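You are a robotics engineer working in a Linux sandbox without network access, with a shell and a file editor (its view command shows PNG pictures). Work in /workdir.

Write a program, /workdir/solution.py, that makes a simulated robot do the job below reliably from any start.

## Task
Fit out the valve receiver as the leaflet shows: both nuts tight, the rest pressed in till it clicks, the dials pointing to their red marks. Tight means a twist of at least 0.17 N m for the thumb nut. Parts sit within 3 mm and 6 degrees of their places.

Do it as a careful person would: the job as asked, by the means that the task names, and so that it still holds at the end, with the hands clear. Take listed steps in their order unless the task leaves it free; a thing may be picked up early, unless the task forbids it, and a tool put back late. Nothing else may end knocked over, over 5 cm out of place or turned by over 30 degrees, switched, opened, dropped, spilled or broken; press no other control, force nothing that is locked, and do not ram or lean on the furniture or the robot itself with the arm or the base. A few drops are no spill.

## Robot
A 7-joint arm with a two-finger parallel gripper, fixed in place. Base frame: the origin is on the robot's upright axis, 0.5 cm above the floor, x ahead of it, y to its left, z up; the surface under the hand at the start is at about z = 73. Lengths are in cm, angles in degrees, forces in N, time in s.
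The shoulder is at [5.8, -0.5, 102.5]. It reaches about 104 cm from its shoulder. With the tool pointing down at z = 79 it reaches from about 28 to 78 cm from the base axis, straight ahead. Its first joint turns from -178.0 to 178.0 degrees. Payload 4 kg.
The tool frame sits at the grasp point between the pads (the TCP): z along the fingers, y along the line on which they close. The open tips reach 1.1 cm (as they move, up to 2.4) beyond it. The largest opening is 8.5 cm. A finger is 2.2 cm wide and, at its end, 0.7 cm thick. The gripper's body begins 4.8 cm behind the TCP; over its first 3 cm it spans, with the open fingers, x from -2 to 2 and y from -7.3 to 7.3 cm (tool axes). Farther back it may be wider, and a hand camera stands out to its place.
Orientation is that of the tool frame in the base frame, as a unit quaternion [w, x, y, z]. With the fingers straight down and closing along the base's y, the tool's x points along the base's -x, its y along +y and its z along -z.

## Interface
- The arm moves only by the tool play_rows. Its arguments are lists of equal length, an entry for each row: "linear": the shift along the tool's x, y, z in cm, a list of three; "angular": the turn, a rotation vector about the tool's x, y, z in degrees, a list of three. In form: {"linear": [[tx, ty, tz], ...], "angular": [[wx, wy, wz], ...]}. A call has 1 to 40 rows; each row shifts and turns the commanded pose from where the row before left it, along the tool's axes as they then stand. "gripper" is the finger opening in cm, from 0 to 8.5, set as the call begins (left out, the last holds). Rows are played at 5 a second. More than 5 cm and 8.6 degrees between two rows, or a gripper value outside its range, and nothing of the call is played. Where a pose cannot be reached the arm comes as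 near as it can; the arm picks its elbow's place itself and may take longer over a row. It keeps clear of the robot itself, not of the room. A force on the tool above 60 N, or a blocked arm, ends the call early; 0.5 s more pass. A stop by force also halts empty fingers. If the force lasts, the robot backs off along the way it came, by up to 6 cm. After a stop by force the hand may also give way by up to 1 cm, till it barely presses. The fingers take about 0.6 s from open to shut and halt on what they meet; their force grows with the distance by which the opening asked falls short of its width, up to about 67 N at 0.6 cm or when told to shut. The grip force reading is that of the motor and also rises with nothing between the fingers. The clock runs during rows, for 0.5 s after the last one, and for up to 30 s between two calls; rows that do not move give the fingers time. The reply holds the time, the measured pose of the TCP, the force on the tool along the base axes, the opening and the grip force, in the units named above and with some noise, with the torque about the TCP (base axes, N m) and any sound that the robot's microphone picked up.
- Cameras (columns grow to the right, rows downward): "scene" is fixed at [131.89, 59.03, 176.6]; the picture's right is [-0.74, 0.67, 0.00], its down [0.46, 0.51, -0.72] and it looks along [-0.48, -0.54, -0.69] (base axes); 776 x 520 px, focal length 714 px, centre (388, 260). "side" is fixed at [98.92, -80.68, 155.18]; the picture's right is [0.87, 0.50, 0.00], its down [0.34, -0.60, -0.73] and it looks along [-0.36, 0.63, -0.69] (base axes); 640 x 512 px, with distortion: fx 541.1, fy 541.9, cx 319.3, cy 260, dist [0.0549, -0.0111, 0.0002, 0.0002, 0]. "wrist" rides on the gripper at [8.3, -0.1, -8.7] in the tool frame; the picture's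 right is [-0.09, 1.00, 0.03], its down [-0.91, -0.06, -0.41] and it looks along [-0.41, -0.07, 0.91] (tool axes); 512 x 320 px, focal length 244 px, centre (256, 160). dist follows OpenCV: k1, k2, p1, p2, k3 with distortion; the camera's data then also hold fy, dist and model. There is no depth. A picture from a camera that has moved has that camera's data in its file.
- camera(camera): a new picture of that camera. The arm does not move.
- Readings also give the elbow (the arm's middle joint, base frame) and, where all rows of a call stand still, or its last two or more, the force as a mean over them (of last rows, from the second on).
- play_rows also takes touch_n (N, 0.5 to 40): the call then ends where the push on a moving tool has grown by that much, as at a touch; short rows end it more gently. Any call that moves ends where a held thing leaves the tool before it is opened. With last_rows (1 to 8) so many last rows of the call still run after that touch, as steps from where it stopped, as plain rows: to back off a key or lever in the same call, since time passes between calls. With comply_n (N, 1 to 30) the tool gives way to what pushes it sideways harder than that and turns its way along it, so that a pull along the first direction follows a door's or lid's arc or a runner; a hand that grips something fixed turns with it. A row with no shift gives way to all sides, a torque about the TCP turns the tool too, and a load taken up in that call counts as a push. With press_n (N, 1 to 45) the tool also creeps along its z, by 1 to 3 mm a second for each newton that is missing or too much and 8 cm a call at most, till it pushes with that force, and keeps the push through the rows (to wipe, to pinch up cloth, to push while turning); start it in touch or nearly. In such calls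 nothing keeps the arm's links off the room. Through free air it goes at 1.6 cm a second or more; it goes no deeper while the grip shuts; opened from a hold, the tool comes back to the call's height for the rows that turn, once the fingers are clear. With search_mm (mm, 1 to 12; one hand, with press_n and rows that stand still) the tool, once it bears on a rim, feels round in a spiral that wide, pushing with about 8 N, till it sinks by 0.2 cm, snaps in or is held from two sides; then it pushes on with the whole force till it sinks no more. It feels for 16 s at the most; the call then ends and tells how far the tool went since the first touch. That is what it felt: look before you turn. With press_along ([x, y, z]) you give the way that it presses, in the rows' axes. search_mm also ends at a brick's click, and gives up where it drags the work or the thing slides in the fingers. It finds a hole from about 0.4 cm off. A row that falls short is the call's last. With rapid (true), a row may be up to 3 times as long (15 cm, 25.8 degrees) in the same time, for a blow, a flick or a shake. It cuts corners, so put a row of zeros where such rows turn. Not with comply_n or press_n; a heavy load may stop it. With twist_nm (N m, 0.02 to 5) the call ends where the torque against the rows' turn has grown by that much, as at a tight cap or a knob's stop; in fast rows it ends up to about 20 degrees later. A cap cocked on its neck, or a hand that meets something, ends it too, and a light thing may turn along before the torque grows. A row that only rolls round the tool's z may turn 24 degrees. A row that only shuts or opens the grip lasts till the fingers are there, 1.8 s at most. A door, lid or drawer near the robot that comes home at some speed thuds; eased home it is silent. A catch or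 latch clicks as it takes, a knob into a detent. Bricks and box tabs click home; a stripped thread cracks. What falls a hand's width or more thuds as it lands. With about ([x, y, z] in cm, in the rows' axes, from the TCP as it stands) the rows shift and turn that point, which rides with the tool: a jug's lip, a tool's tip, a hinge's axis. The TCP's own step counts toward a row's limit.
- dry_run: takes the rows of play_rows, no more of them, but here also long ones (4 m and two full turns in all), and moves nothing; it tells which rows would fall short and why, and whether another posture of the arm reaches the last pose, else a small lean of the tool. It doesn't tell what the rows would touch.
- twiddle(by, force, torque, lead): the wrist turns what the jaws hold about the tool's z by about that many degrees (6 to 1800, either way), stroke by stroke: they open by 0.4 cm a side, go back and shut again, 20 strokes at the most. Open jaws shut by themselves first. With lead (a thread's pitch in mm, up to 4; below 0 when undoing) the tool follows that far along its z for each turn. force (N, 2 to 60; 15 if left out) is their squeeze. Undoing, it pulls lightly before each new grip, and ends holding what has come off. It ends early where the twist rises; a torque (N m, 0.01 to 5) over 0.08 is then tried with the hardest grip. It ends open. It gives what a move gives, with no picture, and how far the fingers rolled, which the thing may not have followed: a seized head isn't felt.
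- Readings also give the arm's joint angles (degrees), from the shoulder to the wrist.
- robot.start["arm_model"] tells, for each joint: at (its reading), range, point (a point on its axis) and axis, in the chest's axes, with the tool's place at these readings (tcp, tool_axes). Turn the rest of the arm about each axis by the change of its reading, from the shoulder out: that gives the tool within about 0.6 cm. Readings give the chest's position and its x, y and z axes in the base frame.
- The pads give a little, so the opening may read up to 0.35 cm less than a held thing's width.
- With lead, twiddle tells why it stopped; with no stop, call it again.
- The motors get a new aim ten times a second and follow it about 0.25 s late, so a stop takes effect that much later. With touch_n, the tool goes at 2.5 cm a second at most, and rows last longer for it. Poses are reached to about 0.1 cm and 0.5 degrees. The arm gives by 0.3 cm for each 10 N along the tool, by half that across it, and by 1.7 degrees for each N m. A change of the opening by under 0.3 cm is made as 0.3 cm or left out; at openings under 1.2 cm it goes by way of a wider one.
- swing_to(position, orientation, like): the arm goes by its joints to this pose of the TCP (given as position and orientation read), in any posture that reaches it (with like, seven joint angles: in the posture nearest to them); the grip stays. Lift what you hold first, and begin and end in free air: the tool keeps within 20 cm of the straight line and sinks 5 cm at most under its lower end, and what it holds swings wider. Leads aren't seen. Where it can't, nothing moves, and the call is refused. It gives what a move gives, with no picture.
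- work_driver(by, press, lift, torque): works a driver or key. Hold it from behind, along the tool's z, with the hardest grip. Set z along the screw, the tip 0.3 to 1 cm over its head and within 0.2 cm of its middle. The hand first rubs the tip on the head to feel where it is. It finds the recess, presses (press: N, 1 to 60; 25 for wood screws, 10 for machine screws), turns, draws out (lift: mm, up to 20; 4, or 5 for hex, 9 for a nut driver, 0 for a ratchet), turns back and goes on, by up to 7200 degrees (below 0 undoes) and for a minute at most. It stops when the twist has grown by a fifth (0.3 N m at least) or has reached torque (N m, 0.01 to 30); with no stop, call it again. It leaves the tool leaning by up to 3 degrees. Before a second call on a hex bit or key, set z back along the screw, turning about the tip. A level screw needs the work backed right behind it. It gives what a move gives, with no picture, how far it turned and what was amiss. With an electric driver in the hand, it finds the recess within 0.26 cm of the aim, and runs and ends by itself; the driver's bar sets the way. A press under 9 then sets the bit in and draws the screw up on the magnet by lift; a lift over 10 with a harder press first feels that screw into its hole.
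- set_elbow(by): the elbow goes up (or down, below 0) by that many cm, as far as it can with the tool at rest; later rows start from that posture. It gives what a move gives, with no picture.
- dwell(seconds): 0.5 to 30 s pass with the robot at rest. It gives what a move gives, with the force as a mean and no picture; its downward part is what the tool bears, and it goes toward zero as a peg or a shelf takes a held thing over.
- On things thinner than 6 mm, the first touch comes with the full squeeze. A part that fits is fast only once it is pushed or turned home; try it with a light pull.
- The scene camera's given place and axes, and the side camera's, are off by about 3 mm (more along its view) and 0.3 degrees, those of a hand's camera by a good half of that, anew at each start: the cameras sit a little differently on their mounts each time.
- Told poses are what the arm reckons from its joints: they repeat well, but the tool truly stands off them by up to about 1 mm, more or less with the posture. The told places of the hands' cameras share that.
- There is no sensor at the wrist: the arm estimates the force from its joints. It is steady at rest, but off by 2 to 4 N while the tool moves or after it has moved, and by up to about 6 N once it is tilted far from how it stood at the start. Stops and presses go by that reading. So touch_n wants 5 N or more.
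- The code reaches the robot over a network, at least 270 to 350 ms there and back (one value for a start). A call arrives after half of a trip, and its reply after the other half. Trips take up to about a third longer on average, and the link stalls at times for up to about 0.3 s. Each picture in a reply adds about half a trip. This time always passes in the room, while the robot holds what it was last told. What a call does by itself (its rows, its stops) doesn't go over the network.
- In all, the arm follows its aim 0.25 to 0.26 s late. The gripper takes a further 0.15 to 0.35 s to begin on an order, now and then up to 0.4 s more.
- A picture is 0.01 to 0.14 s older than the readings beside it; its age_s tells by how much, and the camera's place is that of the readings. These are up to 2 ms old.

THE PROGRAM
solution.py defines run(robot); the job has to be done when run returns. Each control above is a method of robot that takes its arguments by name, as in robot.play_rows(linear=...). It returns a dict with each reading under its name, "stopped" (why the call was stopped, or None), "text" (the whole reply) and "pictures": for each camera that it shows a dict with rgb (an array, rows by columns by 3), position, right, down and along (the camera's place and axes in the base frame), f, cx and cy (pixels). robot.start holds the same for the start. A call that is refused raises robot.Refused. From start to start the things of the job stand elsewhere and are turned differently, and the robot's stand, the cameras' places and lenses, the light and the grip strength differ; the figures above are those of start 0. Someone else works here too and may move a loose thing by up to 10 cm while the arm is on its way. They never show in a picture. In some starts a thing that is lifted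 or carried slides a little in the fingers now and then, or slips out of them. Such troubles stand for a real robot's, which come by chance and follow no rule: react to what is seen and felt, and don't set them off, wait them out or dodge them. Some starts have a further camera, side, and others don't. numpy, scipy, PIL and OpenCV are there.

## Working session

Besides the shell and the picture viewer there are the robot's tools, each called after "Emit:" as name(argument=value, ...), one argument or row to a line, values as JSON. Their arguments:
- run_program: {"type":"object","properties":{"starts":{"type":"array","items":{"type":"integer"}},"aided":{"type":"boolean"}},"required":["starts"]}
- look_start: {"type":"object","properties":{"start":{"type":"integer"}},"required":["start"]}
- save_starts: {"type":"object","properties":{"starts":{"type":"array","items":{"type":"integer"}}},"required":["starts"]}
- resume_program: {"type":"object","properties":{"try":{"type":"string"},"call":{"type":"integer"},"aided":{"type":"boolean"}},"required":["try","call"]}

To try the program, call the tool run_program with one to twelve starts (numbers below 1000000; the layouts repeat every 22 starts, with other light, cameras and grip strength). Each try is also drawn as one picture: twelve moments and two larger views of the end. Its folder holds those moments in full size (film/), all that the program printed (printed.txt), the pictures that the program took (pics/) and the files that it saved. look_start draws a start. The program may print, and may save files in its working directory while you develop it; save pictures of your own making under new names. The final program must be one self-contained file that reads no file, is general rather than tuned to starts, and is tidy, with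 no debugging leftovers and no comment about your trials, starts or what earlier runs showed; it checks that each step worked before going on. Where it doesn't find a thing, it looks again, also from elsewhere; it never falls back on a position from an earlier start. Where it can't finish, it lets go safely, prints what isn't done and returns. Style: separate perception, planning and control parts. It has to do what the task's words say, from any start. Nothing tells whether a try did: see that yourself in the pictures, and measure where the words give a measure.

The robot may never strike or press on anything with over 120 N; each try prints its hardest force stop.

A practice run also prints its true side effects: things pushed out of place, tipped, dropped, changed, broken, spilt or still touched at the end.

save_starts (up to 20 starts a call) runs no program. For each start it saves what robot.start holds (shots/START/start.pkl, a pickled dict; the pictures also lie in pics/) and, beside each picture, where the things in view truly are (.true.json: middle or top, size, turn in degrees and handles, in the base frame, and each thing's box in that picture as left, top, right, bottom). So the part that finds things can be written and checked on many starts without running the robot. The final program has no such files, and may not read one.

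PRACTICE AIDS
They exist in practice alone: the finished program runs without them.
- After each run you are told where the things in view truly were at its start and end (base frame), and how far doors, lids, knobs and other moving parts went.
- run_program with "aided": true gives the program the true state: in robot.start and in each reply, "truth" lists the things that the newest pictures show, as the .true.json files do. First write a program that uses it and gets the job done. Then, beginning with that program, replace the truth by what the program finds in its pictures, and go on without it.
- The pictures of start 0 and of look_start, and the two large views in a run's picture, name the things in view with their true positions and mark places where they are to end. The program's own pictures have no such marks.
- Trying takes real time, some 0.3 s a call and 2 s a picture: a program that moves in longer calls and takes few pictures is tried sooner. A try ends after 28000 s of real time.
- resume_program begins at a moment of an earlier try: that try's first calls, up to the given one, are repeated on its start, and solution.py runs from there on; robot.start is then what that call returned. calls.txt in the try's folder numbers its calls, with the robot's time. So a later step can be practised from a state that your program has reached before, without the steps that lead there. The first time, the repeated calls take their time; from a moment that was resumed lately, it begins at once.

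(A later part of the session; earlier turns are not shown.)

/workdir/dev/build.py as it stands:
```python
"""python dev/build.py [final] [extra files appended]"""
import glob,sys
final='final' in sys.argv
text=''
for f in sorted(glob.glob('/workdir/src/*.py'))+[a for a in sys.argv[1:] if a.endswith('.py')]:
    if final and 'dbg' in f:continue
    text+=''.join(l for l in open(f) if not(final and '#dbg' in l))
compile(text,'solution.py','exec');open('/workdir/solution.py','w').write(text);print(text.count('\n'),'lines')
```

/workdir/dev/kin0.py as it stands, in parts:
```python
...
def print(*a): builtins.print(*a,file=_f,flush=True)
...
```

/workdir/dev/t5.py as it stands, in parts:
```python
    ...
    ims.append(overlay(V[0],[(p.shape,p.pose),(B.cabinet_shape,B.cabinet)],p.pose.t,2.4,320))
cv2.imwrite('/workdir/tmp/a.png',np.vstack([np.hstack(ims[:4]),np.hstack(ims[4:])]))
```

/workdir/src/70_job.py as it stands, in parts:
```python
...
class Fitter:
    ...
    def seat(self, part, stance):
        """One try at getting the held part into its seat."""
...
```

Emit:
run_program(
  starts=[22007,44009,66012,88013,110014,132017,154018,176019,198020,220021,242000,264016],
)

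```text
start 22007: the program ran to its end; ended at 2480 s after 1052 calls; force stops 0; side effects: none; picture: runs/030_start22007/film.png
truly, at the start (base frame, cm): receiver cabinet middle [49.6, 18.9, 78.3], turned 39.0 degrees; iron transformer middle [65.9, -10.1, 76.8], turned 90.0 degrees; red valve middle [64.2, 37.7, 76.4], turned -55.0 degrees; gold valve middle [59.7, 40.5, 76.4], turned -4.0 degrees; silver valve middle [85.2, 51.5, 75.6], turned 161.0 degrees; green tuning coil middle [62.1, 51.4, 78.5], turned -89.0 degrees; orange tuning coil middle [49.4, 45.9, 75.2], turned 53.0 degrees; plug-in condenser middle [66.8, 58.0, 74.6], turned 14.0 degrees; plug-in condenser middle [63.8, 45.4, 75.4], turned -153.0 degrees; tuning dial middle [54.8, 1.4, 75.8], turned 138.0 degrees; tuning dial middle [53.6, -6.7, 75.8], turned 66.0 degrees; pilot light middle [48.3, 53.8, 74.7], turned 175.0 degrees; thumb nut middle [71.1, 14.5, 75.6], turned 137.0 degrees; thumb nut middle [76.8, -5.0, 74.8], turned -109.0 degrees; loudspeaker horn middle [63.5, -3.2, 77.9], turned -89.0 degrees; teal project board middle [62.5, 21.0, 76.4], turned -89.0 degrees
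truly, at the end (base frame, cm): receiver cabinet middle [49.2, 18.9, 78.2], turned 38.0 degrees; iron transformer middle [58.2, 25.9, 82.5], turned 38.0 degrees; red valve middle [41.7, 19.5, 84.1], turned -142.0 degrees; gold valve middle [46.0, 22.7, 84.3], turned -142.0 degrees; silver valve middle [50.2, 26.0, 84.4], turned 128.0 degrees; green tuning coil middle [36.5, 16.6, 83.3], turned -143.0 degrees; orange tuning coil middle [38.9, 13.6, 82.8], turned -142.0 degrees; plug-in condenser middle [46.5, 17.7, 81.9], turned -142.0 degrees; plug-in condenser middle [50.8, 21.0, 82.1], turned -142.0 degrees; tuning dial middle [53.0, 16.6, 81.5], turned 38.0 degrees; tuning dial middle [47.6, 12.5, 81.3], turned 38.0 degrees; pilot light middle [57.1, 19.8, 82.5], turned 98.0 degrees; thumb nut middle [61.2, 22.2, 81.8], turned -177.0 degrees; thumb nut middle [55.3, 29.8, 81.6], turned -162.0 degrees; loudspeaker horn middle [42.6, 8.0, 85.7], turned 39.0 degrees; teal project board middle [62.6, 21.0, 76.4], turned -89.0 degrees
Setback with the condenser: the fingers did not get hold of it.
Setback with the condenser: there is no way to take it.
Setback with the condenser: there is no way to take it.
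Setback with the orange coil: it slipped out of the fingers.
Setback with the red valve: it slipped out of the fingers.

start 44009: the program ran to its end; ended at 2265 s after 1030 calls; force stops 0; side effects: none; picture: runs/030_start44009/film.png
truly, at the start (base frame, cm): receiver cabinet middle [58.2, 42.6, 77.3], turned 31.0 degrees; iron transformer middle [33.4, 56.0, 75.8], turned -51.0 degrees; red valve middle [93.8, 20.1, 74.6], turned 34.0 degrees; gold valve middle [64.2, 10.5, 78.1], turned 128.0 degrees; silver valve middle [58.2, 11.4, 75.3], turned -135.0 degrees; green tuning coil middle [72.8, 10.6, 77.5], turned 128.0 degrees; orange tuning coil middle [60.8, 6.1, 74.3], turned 90.0 degrees; plug-in condenser middle [68.9, 20.2, 74.4], turned 31.0 degrees; plug-in condenser middle [78.0, 8.2, 74.1], turned 128.0 degrees; tuning dial middle [45.5, 56.2, 74.8], turned -162.0 degrees; tuning dial middle [35.7, 67.4, 74.4], turned -138.0 degrees; pilot light middle [65.7, -2.9, 73.7], turned -148.0 degrees; thumb nut middle [39.3, 53.2, 74.6], turned -151.0 degrees; thumb nut middle [29.7, 61.7, 73.8], turned 165.0 degrees; loudspeaker horn middle [34.9, 47.1, 79.3], turned -142.0 degrees; receiver leaflet middle [36.1, 20.6, 86.2], turned 128.0 degrees
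truly, at the end (base frame, cm): receiver cabinet middle [58.5, 42.8, 77.3], turned 30.0 degrees; iron transformer middle [68.7, 48.6, 81.2], turned 30.0 degrees; red valve middle [51.6, 44.4, 83.5], turned -150.0 degrees; gold valve middle [56.1, 47.0, 83.5], turned -150.0 degrees; silver valve middle [60.8, 49.8, 83.5], turned -150.0 degrees; green tuning coil middle [45.9, 42.2, 83.0], turned -150.0 degrees; orange tuning coil middle [47.8, 38.8, 82.4], turned 29.0 degrees; plug-in condenser middle [55.9, 41.9, 81.1], turned 30.0 degrees; plug-in condenser middle [60.6, 44.7, 81.1], turned 30.0 degrees; tuning dial middle [56.3, 36.6, 80.4], turned 30.0 degrees; tuning dial middle [62.2, 40.0, 80.4], turned 31.0 degrees; pilot light middle [66.7, 42.6, 81.2], turned -178.0 degrees; thumb nut middle [66.2, 52.9, 80.4], turned 65.0 degrees; thumb nut middle [71.1, 44.5, 80.4], turned 138.0 degrees; loudspeaker horn middle [50.9, 32.7, 85.1], turned 31.0 degrees; receiver leaflet middle [36.5, 21.2, 86.2], turned 130.0 degrees
Setback with the thumb nut: it did not go home.
Setback with the condenser: it slipped out of the fingers.

start 66012: the simulator could not run this start; take another

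start 88013: the program ran to its end; ended at 2508 s after 1182 calls; force stops 0; side effects: none; picture: runs/030_start88013/film.png
truly, at the start (base frame, cm): receiver cabinet middle [48.9, 47.8, 77.4], turned 39.0 degrees; iron transformer middle [18.2, 55.5, 75.9], turned 126.0 degrees; red valve middle [67.3, 17.2, 78.1], turned 139.0 degrees; gold valve middle [59.4, 19.4, 75.5], turned -173.0 degrees; silver valve middle [72.8, 28.8, 75.5], turned -9.0 degrees; green tuning coil middle [70.7, 23.1, 77.6], turned 139.0 degrees; orange tuning coil middle [72.7, 14.4, 74.2], turned -109.0 degrees; plug-in condenser middle [66.3, 32.4, 74.6], turned -41.0 degrees; plug-in condenser middle [76.2, 33.7, 74.4], turned 139.0 degrees; tuning dial middle [43.1, 64.0, 74.6], turned -162.0 degrees; tuning dial middle [29.8, 66.9, 74.9], turned -46.0 degrees; pilot light middle [77.9, 20.5, 73.8], turned 24.0 degrees; thumb nut middle [36.1, 56.3, 74.8], turned -81.0 degrees; thumb nut middle [23.4, 70.3, 74.0], turned -51.0 degrees; loudspeaker horn middle [27.4, 51.2, 79.4], turned -131.0 degrees; receiver leaflet middle [33.2, 25.5, 86.4], turned 139.0 degrees
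truly, at the end (base frame, cm): receiver cabinet middle [49.0, 47.9, 77.4], turned 38.0 degrees; iron transformer middle [58.1, 54.9, 81.2], turned 37.0 degrees; red valve middle [42.0, 48.4, 83.5], turned 38.0 degrees; gold valve middle [46.1, 51.6, 83.5], turned 128.0 degrees; silver valve middle [50.2, 54.9, 83.5], turned -52.0 degrees; green tuning coil middle [36.8, 45.6, 82.9], turned 38.0 degrees; orange tuning coil middle [39.2, 42.6, 82.4], turned -141.0 degrees; plug-in condenser middle [50.8, 50.0, 81.1], turned -142.0 degrees; plug-in condenser middle [46.6, 46.7, 81.1], turned 38.0 degrees; tuning dial middle [47.7, 41.6, 80.5], turned 38.0 degrees; tuning dial middle [53.0, 45.7, 80.5], turned 38.0 degrees; pilot light middle [57.0, 48.8, 81.3], turned -172.0 degrees; thumb nut middle [55.1, 58.7, 80.5], turned 65.0 degrees; thumb nut middle [61.0, 51.2, 80.5], turned 164.0 degrees; loudspeaker horn middle [43.0, 37.1, 85.0], turned 38.0 degrees; receiver leaflet middle [33.2, 25.5, 86.4], turned 139.0 degrees

start 110014: the program ran to its end; ended at 2096 s after 926 calls; force stops 0; side effects: none; picture: runs/030_start110014/film.png
truly, at the start (base frame, cm): receiver cabinet middle [52.0, 36.8, 78.0], turned -131.0 degrees; iron transformer middle [75.8, 22.4, 76.5], turned -52.0 degrees; red valve middle [26.1, 67.7, 75.4], turned 16.0 degrees; gold valve middle [38.2, 69.0, 76.1], turned 6.0 degrees; silver valve middle [41.1, 60.7, 76.1], turned -18.0 degrees; green tuning coil middle [31.0, 62.5, 78.2], turned -45.0 degrees; orange tuning coil middle [17.9, 60.5, 74.5], turned -104.0 degrees; plug-in condenser middle [26.0, 53.0, 75.2], turned -37.0 degrees; plug-in condenser middle [28.1, 49.9, 75.2], turned 152.0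 degrees; tuning dial middle [60.8, 24.1, 75.6], turned 108.0 degrees; tuning dial middle [76.5, 9.6, 74.8], turned -106.0 degrees; pilot light middle [24.6, 56.2, 75.2], turned 117.0 degrees; thumb nut middle [64.1, 11.4, 75.0], turned -48.0 degrees; thumb nut middle [71.2, 24.9, 75.4], turned 57.0 degrees; loudspeaker horn middle [71.0, 32.2, 79.9], turned 45.0 degrees; teal project board middle [51.7, 41.9, 76.1], turned -45.0 degrees
truly, at the end (base frame, cm): receiver cabinet middle [51.7, 36.4, 78.0], turned -133.0 degrees; iron transformer middle [44.1, 28.2, 81.7], turned 47.0 degrees; red valve middle [58.6, 37.1, 83.9], turned -133.0 degrees; gold valve middle [55.0, 33.2, 83.9], turned -43.0 degrees; silver valve middle [51.6, 29.5, 83.9], turned -133.0 degrees; green tuning coil middle [63.0, 40.5, 83.4], turned 47.0 degrees; orange tuning coil middle [60.3, 43.0, 82.8], turned 47.0 degrees; plug-in condenser middle [53.8, 37.9, 81.6], turned -133.0 degrees; plug-in condenser middle [50.3, 34.1, 81.6], turned -133.0 degrees; tuning dial middle [51.9, 42.7, 81.0], turned -134.0 degrees; tuning dial middle [47.5, 37.9, 81.0], turned -133.0 degrees; pilot light middle [44.1, 34.2, 81.7], turned 4.0 degrees; thumb nut middle [40.7, 31.3, 81.0], turned -107.0 degrees; thumb nut middle [47.5, 25.1, 81.0], turned 33.0 degrees; loudspeaker horn middle [55.8, 47.7, 85.4], turned -132.0 degrees; receiver leaflet middle [67.6, 58.0, 87.1], turned -45.0 degrees

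start 132017: the program ran to its end; ended at 3265 s after 1460 calls; force stops 0; side effects: none; picture: runs/030_start132017/film.png
truly, at the start (base frame, cm): receiver cabinet middle [65.2, -23.4, 78.6], turned -173.0 degrees; iron transformer middle [48.0, 12.9, 77.1], turned 65.0 degrees; red valve middle [44.2, -55.2, 76.2], turned -48.0 degrees; gold valve middle [45.6, -43.8, 79.3], turned -95.0 degrees; silver valve middle [39.9, -45.0, 76.3], turned 87.0 degrees; green tuning coil middle [51.6, -49.4, 78.7], turned 85.0 degrees; orange tuning coil middle [39.3, -55.4, 75.1], turned -110.0 degrees; plug-in condenser middle [62.2, -51.3, 75.8], turned 178.0 degrees; plug-in condenser middle [56.5, -41.9, 75.8], turned 97.0 degrees; tuning dial middle [68.1, -8.4, 75.8], turned 56.0 degrees; tuning dial middle [62.3, 15.2, 75.4], turned -142.0 degrees; pilot light middle [57.5, -57.4, 75.1], turned -58.0 degrees; thumb nut middle [60.3, -9.5, 76.0], turned -95.0 degrees; thumb nut middle [58.6, 1.3, 76.0], turned -29.0 degrees; loudspeaker horn middle [49.5, 0.7, 80.5], turned 175.0 degrees; receiver leaflet middle [31.8, -18.3, 87.7], turned 85.0 degrees
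truly, at the end (base frame, cm): receiver cabinet middle [65.1, -23.8, 78.6], turned -176.0 degrees; iron transformer middle [54.1, -24.6, 82.3], turned -176.0 degrees; red valve middle [70.5, -28.0, 84.5], turned -176.0 degrees; gold valve middle [65.5, -28.4, 84.5], turned -86.0 degrees; silver valve middle [60.5, -28.8, 84.5], turned -176.0 degrees; green tuning coil middle [76.2, -28.6, 83.9], turned -176.0 degrees; orange tuning coil middle [81.0, -29.4, 76.1], turned -68.0 degrees; plug-in condenser middle [67.7, -24.2, 82.2], turned 4.0 degrees; plug-in condenser middle [62.6, -24.5, 82.2], turned 4.0 degrees; tuning dial middle [63.1, -19.8, 81.5], turned -175.0 degrees; tuning dial middle [69.6, -19.4, 81.5], turned -176.0 degrees; pilot light middle [58.2, -20.2, 82.3], turned 84.0 degrees; thumb nut middle [54.4, -29.2, 81.5], turned 140.0 degrees; thumb nut middle [53.7, -20.0, 81.5], turned 83.0 degrees; loudspeaker horn middle [75.8, -18.4, 86.1], turned -175.0 degrees
Setback with the orange coil: it did not go home.
Setback with the orange coil: it slipped out of the fingers.
Setback with the orange coil: it slipped out of the fingers.
Setback with the orange coil: there is no way to take it.
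Setback with the orange coil: there is no way to take it.
Setback with the orange coil: there is no way to take it.
Setback with the orange coil: there is no way to take it.
Setback with the orange coil: there is no way to take it.
Setback with the orange coil: there is no way to take it.
Setback with the horn: it slipped out of the fingers.
Setback with the horn: it is nowhere to be seen.
Setback with the horn: it is nowhere to be seen.
Setback with the horn: it is nowhere to be seen.
Setback with the horn: it is nowhere to be seen.
The orange coil is not done: there is no way to take it.
The horn is not done: it is nowhere to be seen.

start 154018: the program ran to its end; ended at 2127 s after 934 calls; force stops 0; side effects: none; picture: runs/030_start154018/film.png
truly, at the start (base frame, cm): receiver cabinet middle [65.4, -6.9, 78.4], turned 154.0 degrees; iron transformer middle [50.4, 19.1, 76.8], turned 104.0 degrees; red valve middle [47.7, -38.7, 76.3], turned -154.0 degrees; gold valve middle [67.7, -36.1, 76.3], turned 15.0 degrees; silver valve middle [50.7, -30.8, 79.1], turned 93.0 degrees; green tuning coil middle [59.7, -40.1, 78.4], turned -76.0 degrees; orange tuning coil middle [60.9, -31.5, 75.4], turned -178.0 degrees; plug-in condenser middle [49.4, -48.8, 75.0], turned 69.0 degrees; plug-in condenser middle [64.1, -48.8, 74.6], turned 84.0 degrees; tuning dial middle [63.7, 13.0, 75.8], turned 143.0 degrees; tuning dial middle [62.0, 19.4, 75.8], turned 85.0 degrees; pilot light middle [66.5, -31.9, 75.4], turned 152.0 degrees; thumb nut middle [55.4, 11.1, 75.6], turned 5.0 degrees; thumb nut middle [62.3, 26.3, 74.8], turned 102.0 degrees; loudspeaker horn middle [48.4, 10.3, 80.4], turned -177.0 degrees; purple t-shirt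 middle [43.8, 36.8, 77.3], its own corners (two of the hem, then the upper outer ends) [[51.4, 37.5, 74.1], [44.7, 36.8, 74.1], [39.6, 46.1, 74.0], [50.6, 29.1, 74.0]], the middle of its top edge [33.9, 38.4, 74.3], 21% lying open
truly, at the end (base frame, cm): receiver cabinet middle [65.5, -6.9, 78.4], turned 154.0 degrees; iron transformer middle [54.7, -1.7, 82.3], turned -26.0 degrees; red valve middle [68.2, -13.7, 84.7], turned -116.0 degrees; gold valve middle [63.4, -11.3, 84.7], turned 64.0 degrees; silver valve middle [58.5, -9.0, 84.7], turned 64.0 degrees; green tuning coil middle [73.2, -17.3, 84.1], turned -26.0 degrees; orange tuning coil middle [74.9, -13.7, 83.5], turned 154.0 degrees; plug-in condenser middle [62.7, -6.2, 82.2], turned 154.0 degrees; plug-in condenser middle [67.7, -8.6, 82.2], turned 154.0 degrees; tuning dial middle [72.0, -5.2, 81.5], turned 154.0 degrees; tuning dial middle [65.8, -2.2, 81.5], turned 155.0 degrees; pilot light middle [61.0, 0.2, 82.4], turned 10.0 degrees; thumb nut middle [52.7, -6.1, 81.5], turned -139.0 degrees; thumb nut middle [57.0, 2.8, 81.5], turned 167.0 degrees; loudspeaker horn middle [78.4, -7.7, 86.2], turned 153.0 degrees; teal project board middle [56.7, -11.3, 76.4], turned 93.0 degrees
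Setback with the pilot light: it slipped out of the fingers.

start 176019: the program ran to its end; ended at 2136 s after 918 calls; force stops 0; side effects: none; picture: runs/030_start176019/film.png
truly, at the start (base frame, cm): receiver cabinet middle [67.5, -7.3, 78.7], turned -87.0 degrees; iron transformer middle [55.5, 21.9, 77.1], turned 94.0 degrees; red valve middle [39.2, -47.1, 75.9], turned 29.0 degrees; gold valve middle [42.2, -34.7, 75.9], turned -110.0 degrees; silver valve middle [71.5, -33.2, 76.2], turned 105.0 degrees; green tuning coil middle [58.2, -38.8, 78.9], turned 90.0 degrees; orange tuning coil middle [58.7, -45.4, 75.4], turned -154.0 degrees; plug-in condenser middle [57.5, -24.9, 75.8], turned 169.0 degrees; plug-in condenser middle [70.4, -43.5, 75.2], turned 70.0 degrees; tuning dial middle [70.7, 12.6, 75.9], turned -67.0 degrees; tuning dial middle [62.1, 15.6, 76.2], turned -64.0 degrees; pilot light middle [65.5, -36.6, 75.8], turned -94.0 degrees; thumb nut middle [48.7, -1.4, 76.0], turned -111.0 degrees; thumb nut middle [60.5, 33.9, 75.2], turned 104.0 degrees; loudspeaker horn middle [51.2, 13.4, 80.7], turned 180.0 degrees; receiver leaflet middle [35.6, -8.2, 87.6], turned 90.0 degrees
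truly, at the end (base frame, cm): receiver cabinet middle [67.7, -7.3, 78.7], turned -87.0 degrees; iron transformer middle [68.2, -18.9, 82.6], turned 93.0 degrees; red valve middle [72.2, -1.7, 84.9], turned 93.0 degrees; gold valve middle [72.5, -7.0, 84.9], turned -87.0 degrees; silver valve middle [72.8, -12.3, 84.9], turned -87.0 degrees; green tuning coil middle [72.9, 4.3, 84.3], turned 93.0 degrees; orange tuning coil middle [69.0, 4.1, 83.7], turned 93.0 degrees; plug-in condenser middle [68.4, -9.9, 82.5], turned 93.0 degrees; plug-in condenser middle [68.1, -4.5, 82.5], turned 93.0 degrees; tuning dial middle [63.1, -2.5, 81.8], turned -87.0 degrees; tuning dial middle [63.5, -9.2, 81.8], turned -87.0 degrees; pilot light middle [63.8, -14.5, 82.6], turned -157.0 degrees; thumb nut middle [63.4, -19.2, 81.8], turned -139.0 degrees; thumb nut middle [73.1, -18.6, 81.8], turned -33.0 degrees; loudspeaker horn middle [62.2, 4.1, 86.4], turned -86.0 degrees; teal project board middle [58.2, -8.2, 76.7], turned 90.0 degrees
Setback with the gold valve: no clear way for the arm.

start 198020: the program ran to its end; ended at 2765 s after 1174 calls; force stops 0; side effects: none; picture: runs/030_start198020/film.png
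truly, at the start (base frame, cm): receiver cabinet middle [77.8, 4.1, 77.1], turned 114.0 degrees; iron transformer middle [57.4, 40.1, 75.9], turned -80.0 degrees; red valve middle [44.1, -16.9, 74.7], turned 178.0 degrees; gold valve middle [71.0, -24.4, 75.2], turned -58.0 degrees; silver valve middle [48.5, -9.1, 75.5], turned 162.0 degrees; green tuning coil middle [57.6, -17.5, 77.4], turned 77.0 degrees; orange tuning coil middle [46.0, -23.0, 74.3], turned -95.0 degrees; plug-in condenser middle [71.9, -16.8, 73.8], turned 21.0 degrees; plug-in condenser middle [55.8, -10.7, 74.5], turned -111.0 degrees; tuning dial middle [68.1, 30.0, 74.9], turned 130.0 degrees; tuning dial middle [65.1, 50.6, 74.2], turned -122.0 degrees; pilot light middle [63.4, -26.4, 73.8], turned -46.0 degrees; thumb nut middle [58.9, 34.3, 74.7], turned -30.0 degrees; thumb nut middle [43.6, 44.3, 74.0], turned -155.0 degrees; loudspeaker horn middle [52.8, 31.4, 79.4], turned 179.0 degrees; receiver leaflet middle [36.5, 11.1, 86.4], turned 90.0 degrees
truly, at the end (base frame, cm): receiver cabinet middle [74.0, 5.1, 77.2], turned 93.0 degrees; iron transformer middle [73.6, 16.5, 81.0], turned -87.0 degrees; red valve middle [69.9, -0.3, 83.6], turned -177.0 degrees; gold valve middle [69.6, 4.9, 83.6], turned 93.0 degrees; silver valve middle [69.3, 10.1, 83.6], turned -177.0 degrees; green tuning coil middle [69.1, -6.2, 83.0], turned 93.0 degrees; orange tuning coil middle [72.9, -6.0, 82.2], turned 93.0 degrees; plug-in condenser middle [73.5, 7.8, 81.0], turned 93.0 degrees; plug-in condenser middle [73.8, 2.4, 80.9], turned 93.0 degrees; tuning dial middle [78.3, 7.1, 80.0], turned 92.0 degrees; tuning dial middle [78.6, 0.4, 80.0], turned 92.0 degrees; pilot light middle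 [78.1, 12.2, 80.9], turned 132.0 degrees; thumb nut middle [68.8, 16.4, 80.6], turned 28.0 degrees; thumb nut middle [78.4, 16.8, 80.0], turned 78.0 degrees; loudspeaker horn middle [79.8, -6.1, 84.4], turned 93.0 degrees; teal project board middle [59.3, 10.1, 75.5], turned 89.0 degrees
Setback with the horn: it slipped out of the fingers.

start 220021: the program ran to its end; ended at 1962 s after 868 calls; force stops 0; side effects: none; picture: runs/030_start220021/film.png
truly, at the start (base frame, cm): receiver cabinet middle [55.9, 32.6, 78.5], turned 131.0 degrees; iron transformer middle [26.8, 48.0, 76.9], turned 149.0 degrees; red valve middle [82.1, 25.9, 75.7], turned -161.0 degrees; gold valve middle [79.9, 0.7, 75.7], turned 80.0 degrees; silver valve middle [72.9, 14.6, 76.5], turned -1.0 degrees; green tuning coil middle [72.5, 4.6, 78.5], turned -65.0 degrees; orange tuning coil middle [69.4, -7.3, 75.1], turned -147.0 degrees; plug-in condenser middle [73.7, -3.1, 75.1], turned 162.0 degrees; plug-in condenser middle [81.7, 14.2, 75.6], turned 140.0 degrees; tuning dial middle [46.4, 51.6, 76.0], turned -43.0 degrees; tuning dial middle [31.8, 58.8, 75.6], turned -42.0 degrees; pilot light middle [41.9, 30.8, 75.6], turned 44.0 degrees; thumb nut middle [43.1, 45.6, 75.8], turned 102.0 degrees; thumb nut middle [33.2, 54.4, 75.8], turned -89.0 degrees; loudspeaker horn middle [35.0, 41.2, 80.5], turned -139.0 degrees; receiver leaflet middle [38.5, 12.9, 87.4], turned 130.0 degrees
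truly, at the end (base frame, cm): receiver cabinet middle [56.0, 32.8, 78.5], turned 131.0 degrees; iron transformer middle [48.3, 41.7, 82.4], turned 131.0 degrees; red valve middle [55.9, 25.6, 84.7], turned 131.0 degrees; gold valve middle [52.3, 29.5, 84.7], turned 131.0 degrees; silver valve middle [48.9, 33.6, 84.7], turned 131.0 degrees; green tuning coil middle [59.0, 20.4, 84.1], turned 131.0 degrees; orange tuning coil middle [62.0, 22.9, 83.6], turned 131.0 degrees; plug-in condenser middle [57.4, 30.3, 82.3], turned 131.0 degrees; plug-in condenser middle [53.8, 34.4, 82.3], turned 132.0 degrees; tuning dial middle [62.6, 31.7, 81.6], turned 131.0 degrees; tuning dial middle [58.1, 36.9, 81.6], turned 131.0 degrees; pilot light middle [54.7, 40.9, 82.4], turned -67.0 degrees; thumb nut middle [52.0, 44.8, 81.6], turned 72.0 degrees; thumb nut middle [44.7, 38.4, 81.6], turned 101.0 degrees; loudspeaker horn middle [67.4, 27.1, 86.3], turned 131.0 degrees; teal project board middle [54.5, 29.5, 76.5], turned 131.0 degrees

start 242000: the program ran to its end; ended at 3018 s after 1415 calls; force stops 0; side effects: none; picture: runs/030_start242000/film.png
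truly, at the start (base frame, cm): receiver cabinet middle [72.7, -12.7, 77.3], turned -1.0 degrees; iron transformer middle [42.2, 13.1, 75.6], turned 83.0 degrees; red valve middle [45.6, -50.8, 75.0], turned -159.0 degrees; gold valve middle [81.4, -43.1, 74.7], turned -20.0 degrees; silver valve middle [45.6, -32.0, 75.4], turned 169.0 degrees; green tuning coil middle [56.8, -45.0, 77.6], turned 90.0 degrees; orange tuning coil middle [59.0, -31.3, 74.5], turned 77.0 degrees; plug-in condenser middle [59.9, -48.1, 74.5], turned -62.0 degrees; plug-in condenser middle [46.8, -44.5, 74.5], turned 159.0 degrees; tuning dial middle [63.9, -0.8, 74.9], turned -63.0 degrees; tuning dial middle [64.2, 21.4, 74.9], turned -78.0 degrees; pilot light middle [47.2, -37.1, 74.5], turned -2.0 degrees; thumb nut middle [54.3, -2.2, 74.7], turned 46.0 degrees; thumb nut middle [58.4, 12.4, 74.7], turned 175.0 degrees; loudspeaker horn middle [53.9, 5.8, 77.0], turned 79.0 degrees; receiver leaflet middle [34.2, -14.1, 86.3], turned 90.0 degrees
truly, at the end (base frame, cm): receiver cabinet middle [75.2, -13.3, 77.2], turned 1.0 degrees; iron transformer middle [87.1, -13.1, 80.7], turned -179.0 degrees; red valve middle [69.9, -8.4, 83.6], turned -89.0 degrees; gold valve middle [75.3, -8.3, 83.5], turned -179.0 degrees; silver valve middle [80.9, -8.2, 83.3], turned -179.0 degrees; green tuning coil middle [63.9, -7.5, 83.3], turned 1.0 degrees; orange tuning coil middle [63.9, -11.5, 82.7], turned 1.0 degrees; plug-in condenser middle [78.1, -12.6, 80.9], turned 1.0 degrees; plug-in condenser middle [72.6, -12.7, 81.1], turned 0.0 degrees; tuning dial middle [70.2, -17.7, 80.5], turned 1.0 degrees; tuning dial middle [77.1, -17.6, 80.3], turned 2.0 degrees; pilot light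 middle [82.5, -17.5, 80.9], turned 70.0 degrees; thumb nut middle [87.2, -18.0, 79.9], turned 3.0 degrees; thumb nut middle [87.1, -8.2, 79.9], turned 84.0 degrees; loudspeaker horn middle [63.7, -18.4, 85.5], turned 1.0 degrees; teal project board middle [56.6, -14.0, 75.5], turned 90.0 degrees
Setback with the thumb nut: it is not between the fingers.
Setback with the thumb nut: it is not between the fingers.
Setback with the thumb nut: it is not between the fingers.
Setback with the thumb nut: it is not between the fingers.

start 264016: the program ran to its end; ended at 1824 s after 813 calls; force stops 0; side effects: none; picture: runs/030_start264016/film.png
truly, at the start (base frame, cm): receiver cabinet middle [72.1, -13.6, 76.9], turned 163.0 degrees; iron transformer middle [58.3, 15.3, 75.5], turned -99.0 degrees; red valve middle [54.6, -32.5, 75.1], turned 16.0 degrees; gold valve middle [50.2, -37.2, 77.7], turned -99.0 degrees; silver valve middle [51.7, -49.5, 74.5], turned 83.0 degrees; green tuning coil middle [56.3, -42.7, 77.2], turned 86.0 degrees; orange tuning coil middle [61.9, -45.2, 76.6], turned -131.0 degrees; plug-in condenser middle [44.7, -38.9, 73.7], turned -95.0 degrees; plug-in condenser middle [68.0, -31.7, 74.2], turned -73.0 degrees; tuning dial middle [68.0, 2.1, 74.6], turned 57.0 degrees; tuning dial middle [67.8, 23.8, 73.9], turned 117.0 degrees; pilot light middle [61.1, -38.1, 74.3], turned 148.0 degrees; thumb nut middle [58.4, 2.5, 74.4], turned 130.0 degrees; thumb nut middle [61.1, 8.0, 74.4], turned 1.0 degrees; loudspeaker horn middle [53.3, 7.4, 78.9], turned 176.0 degrees; receiver leaflet middle [35.9, -11.7, 86.1], turned 86.0 degrees
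truly, at the end (base frame, cm): receiver cabinet middle [72.4, -13.8, 76.9], turned 163.0 degrees; iron transformer middle [62.0, -10.4, 81.0], turned -18.0 degrees; red valve middle [76.2, -19.7, 82.6], turned 163.0 degrees; gold valve middle [71.3, -18.2, 82.8], turned 163.0 degrees; silver valve middle [66.4, -16.7, 83.0], turned 163.0 degrees; green tuning coil middle [81.2, -22.3, 81.9], turned 163.0 degrees; orange tuning coil middle [82.3, -18.8, 81.3], turned -17.0 degrees; plug-in condenser middle [74.8, -15.1, 80.4], turned 162.0 degrees; plug-in condenser middle [69.9, -13.5, 80.6], turned 163.0 degrees; tuning dial middle [72.1, -9.4, 79.9], turned 163.0 degrees; tuning dial middle [78.3, -11.3, 79.6], turned 162.0 degrees; pilot light middle [67.4, -7.9, 80.8], turned 139.0 degrees; thumb nut middle [60.5, -14.9, 80.3], turned 117.0 degrees; thumb nut middle [63.3, -6.0, 80.2], turned 65.0 degrees; loudspeaker horn middle [84.7, -12.7, 83.8], turned 162.0 degrees; teal project board middle [58.4, -13.6, 75.2], turned 86.0 degrees
```

```bash
cd /workdir
cat > tmp/end030.txt <<'E'
22007: 49.2 18.9 78.2 38; 58.2 25.9 82.5 38; 41.7 19.5 84.1 -142; 46.0 22.7 84.3 -142; 50.2 26.0 84.4 128; 36.5 16.6 83.3 -143; 38.9 13.6 82.8 -142; 46.5 17.7 81.9 -142; 50.8 21.0 82.1 -142; 53.0 16.6 81.5 38; 47.6 12.5 81.3 38; 57.1 19.8 82.5 98; 61.2 22.2 81.8 -177; 55.3 29.8 81.6 -162; 42.6 8.0 85.7 39
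44009: 58.5 42.8 77.3 30; 68.7 48.6 81.2 30; 51.6 44.4 83.5 -150; 56.1 47.0 83.5 -150; 60.8 49.8 83.5 -150; 45.9 42.2 83.0 -150; 47.8 38.8 82.4 29; 55.9 41.9 81.1 30; 60.6 44.7 81.1 30; 56.3 36.6 80.4 30; 62.2 40.0 80.4 31; 66.7 42.6 81.2 -178; 66.2 52.9 80.4 65; 71.1 44.5 80.4 138; 50.9 32.7 85.1 31
88013: 49.0 47.9 77.4 38; 58.1 54.9 81.2 37; 42.0 48.4 83.5 38; 46.1 51.6 83.5 128; 50.2 54.9 83.5 -52; 36.8 45.6 82.9 38; 39.2 42.6 82.4 -141; 50.8 50.0 81.1 -142; 46.6 46.7 81.1 38; 47.7 41.6 80.5 38; 53.0 45.7 80.5 38; 57.0 48.8 81.3 -172; 55.1 58.7 80.5 65; 61.0 51.2 80.5 164; 43.0 37.1 85.0 38
110014: 51.7 36.4 78.0 -133; 44.1 28.2 81.7 47; 58.6 37.1 83.9 -133; 55.0 33.2 83.9 -43; 51.6 29.5 83.9 -133; 63.0 40.5 83.4 47; 60.3 43.0 82.8 47; 53.8 37.9 81.6 -133; 50.3 34.1 81.6 -133; 51.9 42.7 81.0 -134; 47.5 37.9 81.0 -133; 44.1 34.2 81.7 4; 40.7 31.3 81.0 -107; 47.5 25.1 81.0 33; 55.8 47.7 85.4 -132
154018: 65.5 -6.9 78.4 154; 54.7 -1.7 82.3 -26; 68.2 -13.7 84.7 -116; 63.4 -11.3 84.7 64; 58.5 -9.0 84.7 64; 73.2 -17.3 84.1 -26; 74.9 -13.7 83.5 154; 62.7 -6.2 82.2 154; 67.7 -8.6 82.2 154; 72.0 -5.2 81.5 154; 65.8 -2.2 81.5 155; 61.0 0.2 82.4 10; 52.7 -6.1 81.5 -139; 57.0 2.8 81.5 167; 78.4 -7.7 86.2 153
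176019: 67.7 -7.3 78.7 -87; 68.2 -18.9 82.6 93; 72.2 -1.7 84.9 93; 72.5 -7.0 84.9 -87; 72.8 -12.3 84.9 -87; 72.9 4.3 84.3 93; 69.0 4.1 83.7 93; 68.4 -9.9 82.5 93; 68.1 -4.5 82.5 93; 63.1 -2.5 81.8 -87; 63.5 -9.2 81.8 -87; 63.8 -14.5 82.6 -157; 63.4 -19.2 81.8 -139; 73.1 -18.6 81.8 -33; 62.2 4.1 86.4 -86
198020: 74.0 5.1 77.2 93; 73.6 16.5 81.0 -87; 69.9 -0.3 83.6 -177; 69.6 4.9 83.6 93; 69.3 10.1 83.6 -177; 69.1 -6.2 83.0 93; 72.9 -6.0 82.2 93; 73.5 7.8 81.0 93; 73.8 2.4 80.9 93; 78.3 7.1 80.0 92; 78.6 0.4 80.0 92; 78.1 12.2 80.9 132; 68.8 16.4 80.6 28; 78.4 16.8 80.0 78; 79.8 -6.1 84.4 93
220021: 56.0 32.8 78.5 131; 48.3 41.7 82.4 131; 55.9 25.6 84.7 131; 52.3 29.5 84.7 131; 48.9 33.6 84.7 131; 59.0 20.4 84.1 131; 62.0 22.9 83.6 131; 57.4 30.3 82.3 131; 53.8 34.4 82.3 132; 62.6 31.7 81.6 131; 58.1 36.9 81.6 131; 54.7 40.9 82.4 -67; 52.0 44.8 81.6 72; 44.7 38.4 81.6 101; 67.4 27.1 86.3 131
242000: 75.2 -13.3 77.2 1; 87.1 -13.1 80.7 -179; 69.9 -8.4 83.6 -89; 75.3 -8.3 83.5 -179; 80.9 -8.2 83.3 -179; 63.9 -7.5 83.3 1; 63.9 -11.5 82.7 1; 78.1 -12.6 80.9 1; 72.6 -12.7 81.1 0; 70.2 -17.7 80.5 1; 77.1 -17.6 80.3 2; 82.5 -17.5 80.9 70; 87.2 -18.0 79.9 3; 87.1 -8.2 79.9 84; 63.7 -18.4 85.5 1
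264016: 72.4 -13.8 76.9 163; 62.0 -10.4 81.0 -18; 76.2 -19.7 82.6 163; 71.3 -18.2 82.8 163; 66.4 -16.7 83.0 163; 81.2 -22.3 81.9 163; 82.3 -18.8 81.3 -17; 74.8 -15.1 80.4 162; 69.9 -13.5 80.6 163; 72.1 -9.4 79.9 163; 78.3 -11.3 79.6 162; 67.4 -7.9 80.8 139; 60.5 -14.9 80.3 117; 63.3 -6.0 80.2 65; 84.7 -12.7 83.8 162
E
python dev/endcheck.py tmp/end030.txt; ls runs/030_start132017/pics | sed -n '5,12p;$p'; cat runs/030_start132017/pics/$(ls runs/030_start132017/pics | grep json | sed -n 30p); echo; cat dev/lib.py | head -70; cat dev/resume.py
```

```text
22007 size 0.979 tilt 2.6 worst place 0.07 cm (d1) worst turn 1 (green) dials [0. 0.] nut dz [-0.03  0.02]
44009 size 0.985 tilt 0.1 worst place 0.12 cm (red) worst turn 1 (orange) dials [0. 1.] nut dz [0.03 0.  ]
88013 size 0.963 tilt 0.2 worst place 0.07 cm (d1) worst turn 1 (trafo) dials [0. 0.] nut dz [0.03 0.02]
110014 size 0.938 tilt 0.1 worst place 0.15 cm (red) worst turn 1 (d1) dials [-1.  0.] nut dz [0.04 0.04]
154018 size 1.002 tilt 0.2 worst place 0.15 cm (trafo) worst turn 1 (d2) dials [0. 1.] nut dz [-0.01 -0.04]
176019 size 0.982 tilt 0.2 worst place 0.05 cm (d1) worst turn 1 (horn) dials [0. 0.] nut dz [-0.   -0.03]
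198020 size 0.966 tilt 3.5 worst place 0.14 cm (trafo) worst turn 1 (d1) dials [-1. -1.] nut dz [-0.01 -0.01]
220021 size 0.988 tilt 0.1 worst place 0.10 cm (trafo) worst turn 1 (c2) dials [0. 0.] nut dz [ 0. -0.]
242000 size 0.999 tilt 1.9 worst place 0.15 cm (silver) worst turn 1 (c1) dials [0. 1.] nut dz [-0.01  0.  ]
264016 size 0.938 tilt 2.3 worst place 0.09 cm (red) worst turn 1 (trafo) dials [-1.  0.] nut dz [-0. -0.]
heights over cabinet middle {'cab': 0.0, 'trafo': 3.93, 'red': 6.31, 'gold': 6.31, 'silver': 6.29, 'green': 5.75, 'orange': 5.15, 'c1': 3.85, 'c2': 3.86, 'd1': 3.17, 'd2': 3.16, 'pilot': 3.96, 'n1': 3.12, 'n2': 3.14, 'horn': 7.9}
000_wrist.json
000_wrist.png
001_wrist.json
001_wrist.png
002_scene.json
002_scene.png
004_wrist.json
004_wrist.png
993_wrist.png
{"position": [44.02, 5.61, 90.57], "right": [-0.8641, 0.5018, 0.0382], "down": [0.4563, 0.7496, 0.4795], "along": [0.212, 0.4318, -0.8767], "f": 245.8, "cx": 256.0, "cy": 160.0, "age_s": 0.098}
"""exec the src files into this module"""
import os
os.environ['OMP_NUM_THREADS']='1';os.environ['OPENBLAS_NUM_THREADS']='1'
import glob,sys,time,pickle
sys.path.insert(0,'/workdir/dev')
for _f in sorted(glob.glob('/workdir/src/*.py')): exec(compile(open(_f).read(),_f,'exec'))
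import data as D
from mont import mont
def draw(view,items,k=2,centre=None,half=None,out=None,dots=False):
    """overlay (shape,pose) items; optional crop round a 3D centre"""
    if centre is not None:
        u=view.project(np.array(centre));h=half*view.focal/norm(centre-view.camera.t);k=out/2/h;off=out/2-k*u;size=(out,out)
    else: off=np.array([k/2-.5]*2);size=tuple(int(x*k) for x in view.size)
    im=cv2.warpAffine(view.rgb[...,::-1].copy(),np.array([[k,0,off[0]],[0,k,off[1]]]),size,flags=cv2.INTER_CUBIC)
    for n,(sh,po) in enumerate(items):
        P,S,M,C=sh.outline(po.inverse(view.camera.t));ok=view.shows(po(P))
        for a,b,o in zip(view.project(po(P-S*.25))*k+off,view.project(po(P+S*.25))*k+off,ok):
            if max(abs(a).max(),abs(b).max())<5000:cv2.line(im,tuple((a*16).astype(int)),tuple((b*16).astype(int)),(255,0,255) if o else (0,255,0),1,cv2.LINE_AA,4)
    return im
def tool_of(r):
    q=r['orientation'];return Pose(Rotation.from_quat([q[1],q[2],q[3],q[0]]).as_matrix(),r['position'])
def told_mount(s):
    S=D.start(s);return tool_of(S).inverse@View(S['pictures']['wrist']).camera
_cache={}
def load(s,run='00[56]'):
    """-> list of (name, View), truth, scale"""
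    L=D.log(s,run);W=[l for l in L if l[0]!='scene']
    M=calibrate_mount(told_mount(s),[w[1] for w in W[:8]],8.52)
    T=D.truth(L);cab=D.get(T,'cabinet') or D.get(D.truth(D.log(s)),'cabinet')
    V=[(l[0],View(l[1],M,8.52) if l[0]!='scene' else View(l[1])) for l in L]
    for (n,v),l in zip(V,L):v.truth=l[2];v.name=n
    return [v for n,v in V],T,(cab[0]['size'][0]+cab[0]['size'][1])/46
def param_fit(fn,par,inst,free=None,reaches=(3,2,2,1.5,1.5,1.2,1.2),scale_sd=1e-4,spacing=.25,damp=.15):
    """inst: list of [pose,views,scale]; par dict updated in place"""
    free=free or list(par)
    for reach in reaches:
        n=len(free);H=np.eye(n)/damp**2;g=np.zeros(n);sup=[]
        sh=Shape(fn(par),1,spacing);eps=1e-6
        shs=[Shape(fn({**par,k:par[k]+eps}),1,spacing) for k in free]
        for x in shs:x.hides=lambda p,e:sh._last
        oh=sh.hides
        def hid(p,e): sh._last=oh(p,e);return sh._last
        sh.hides=hid
        back=[]
        for I in inst:
            pose,views,s=I;J=[];r=[];w=[];ll=0
            for v in views:
                eye=pose.inverse(v.camera.t)/s
                P,S,M,C=sh.outline(eye);keep=v.shows(pose(P*s))
                if keep.sum()<3:continue
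                try:dP=np.stack([(x.outline(eye)[0]-P)/eps for x in shs],1)[keep]*s@pose.R.T
                except Exception as e:continue
                t=Tracing.__new__(Tracing);t.view=v;t.points=P[keep]*s;t.spans=S[keep]*s;t.trust=np.where(C[keep],.4,1);t.materials=M[keep]
                m,ra,le,cl=t.match(pose,reach);Q=pose(t.points)-pose.t
                J.append(np.c_[ra,np.radians(np.cross(Q,ra)),dot(ra,Q),dot(dP,ra[:,None])]);r.append(m)
                wd=max(.5*reach,.8);w.append(le*cl/(1+(m/wd)**2)**2/wd**2);ll+=le.sum()
            if not J:continue
            J=np.vstack(J);r=np.concatenate(r);w=np.concatenate(w);A=(J.T*w)@J;b=(J.T*w)@r;sup.append(w.sum()*wd**2/ll)
            A[:7,:7]+=np.diag(np.array([.3,.3,.3,3,3,3,scale_sd])**-2.);Ai=np.linalg.inv(A[:7,:7])
            H+=A[7:,7:]-A[7:,:7]@Ai@A[:7,7:];g+=b[7:]-A[7:,:7]@Ai@b[:7];back.append((I,Ai,A[:7,7:],b[:7]))
        d=np.linalg.solve(H,g)
        for k,x in zip(free,d):par[k]+=x
        for I,Ai,B,b in back:
            x=Ai@(b-B@d);I[0]=Pose(turn(x[3:6])@I[0].R,I[0].t+x[:3]);I[2]*=1+x[6]
    print({k:round(float(par[k]),3) for k in par},'support',np.round(np.mean(sup),3))
def bench(s):
    d=pickle.load(open(f'/workdir/tmp/bench{s}.pkl','rb'));B=Bench();P=[p and Pose(*p) for p in d['poses']]
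    B.board,B.cabinet,B.leaflet=P[:3];B.set_scale(d['scale']);B.cloth=d['cloth'];B.table_outline=d['table_outline']
    for p,q in zip(B.parts,P[3:]):p.pose=q
    B.headroom=0
"""python dev/resume.py RUN_S:n exp.py -> solution.py that restores the state of record n and calls experiment(fitter, part)"""
import sys,re,pickle,base64,subprocess
r,n=sys.argv[1].split(':');run,s=map(int,r.split('_'));D=f'/workdir/runs/{run:03d}_start{s}/'
f=open(D+'views.pkl','rb')
while True:
    rec=pickle.load(f)
    if rec['name'].startswith(f'd{int(n):03d}'):break
for l in open(D+'log.txt'):
    if l.startswith(rec['name']):break
    m=re.match(r'   \. \d+ ([\d.]+) ',l)
    if m:t=m.group(1)
call=[l for l in open(D+'calls.txt') if l.split()[1]==t and 'camera' not in l][0]
data=base64.b64encode(pickle.dumps(dict(state=rec['state'],part=rec['part'],tool=rec['views'][-1]['tool'],held=any(k in rec['name'] for k in ('seat','lifted','stuck','noclick'))))).decode()
open('/workdir/tmp/resume_x.py','w').write(f'''
import base64
_REC = pickle.loads(base64.b64decode("{data}"))
def run(robot):
    d=_REC['state'];fitter=Fitter(Spy(robot));B=fitter.bench;hand=fitter.hand
    P=[p and Pose(*p) for p in d['poses']]
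    B.board,B.cabinet,B.leaflet=P[:3];B.set_scale(d['scale']);B.cloth=d['cloth'];B.table_outline=d['table_outline'];B.headroom=0
    for p,q,s in zip(B.parts,P[3:],d['seats']):
        p.pose=q;p.seated=bool(s);p.done=p.home=p.seated
        if q:p.last_seen=p.middle
    hand.mount=Mount(*[Pose(*m) for m in d['mount']])
    part=B.parts[_REC['part']] if _REC['part'] is not None else None
    if part:part.done=part.home=False
    if _REC['held']:
        pose=Pose(*_REC['tool']).inverse@part.pose
        contact=min((pose(p.point*B.scale) for p in part.kind.pinches),key=lambda c:norm(c-Z))
        hand.part,hand.hold=part,Hold(pose,contact,hand.opening+0.1,0,pose)
    try:experiment(fitter,part)
    except Capped:print('CAPPED')
'''+open(sys.argv[2]).read())
subprocess.run(['python','/workdir/dev/build.py','/workdir/tmp/resume_x.py']);print(rec['name'],'try',f'{run:03d}_start{s}','call',call)
```

View /workdir/runs/030_start132017/film.png

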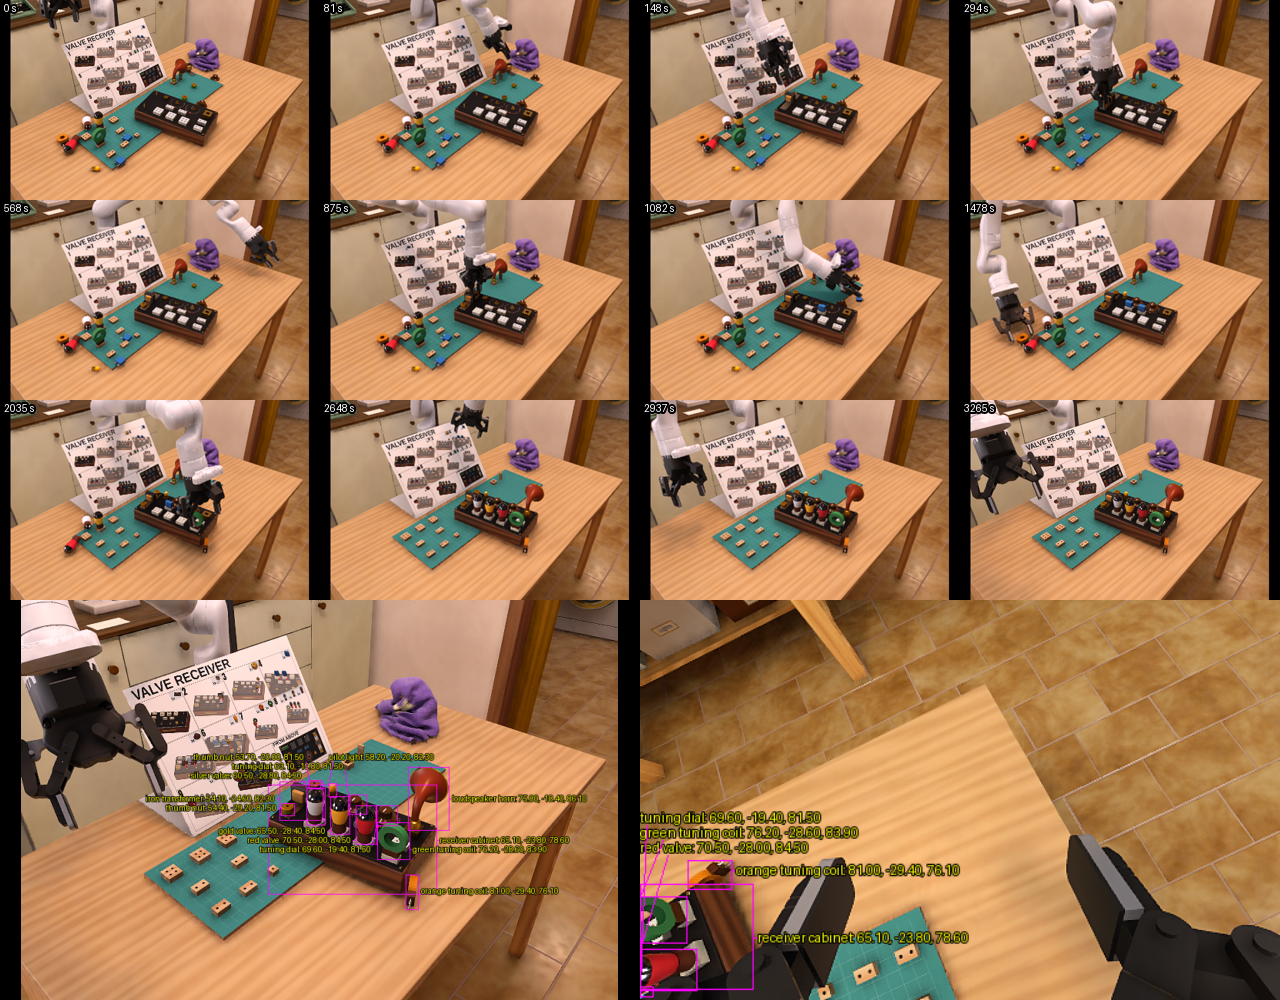

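```bash
cd /workdir && cat > dev/strip.py <<'E'
"""python dev/strip.py RUN_S t0 t1 [every] -> tmp/a.png: the wrist pictures of a (final build) run between two robot times. env W,C"""
import sys,os,glob,cv2,numpy as np
run,s=map(int,sys.argv[1].split('_'));D=f'/workdir/runs/{run:03d}_start{s}/'
T={int(l.split()[0]):float(l.split()[1]) for l in open(D+'calls.txt')}
fs=sorted((int(os.path.basename(f).split('_')[0]),f) for f in glob.glob(D+'pics/*_wrist.png'))
cams=[n for n,l in zip(T,open(D+'calls.txt')) if 'camera' in l]
W,C=int(os.environ.get('W',256)),int(os.environ.get('C',6))
if ',' in sys.argv[2]: sel=[(n,f) for n,f in fs if str(n) in sys.argv[2].split(',')]
else: sel=[(n,f) for n,f in fs if float(sys.argv[2])<=T.get(n,0)<=float(sys.argv[3])][::int(sys.argv[4]) if len(sys.argv)>4 else 1]
ims=[]
for n,f in sel:
    im=cv2.resize(cv2.imread(f),(W,W*5//8),interpolation=cv2.INTER_AREA);cv2.putText(im,f'{n} {T[n]:.0f}s',(3,14),0,.5,(0,255,255),2);ims.append(im)
print(len(ims),'pictures; names are call numbers:',sum(n in cams for n,f in fs),'of',len(fs))
ims+=[ims[0]*0]*(-len(ims)%C)
cv2.imwrite('/workdir/tmp/a.png',np.vstack([np.hstack(ims[k:k+C]) for k in range(0,len(ims),C)]))
E
C=7 python dev/strip.py 30_132017 1470 1900
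```

```text
32 pictures; names are call numbers: 94 of 377
```

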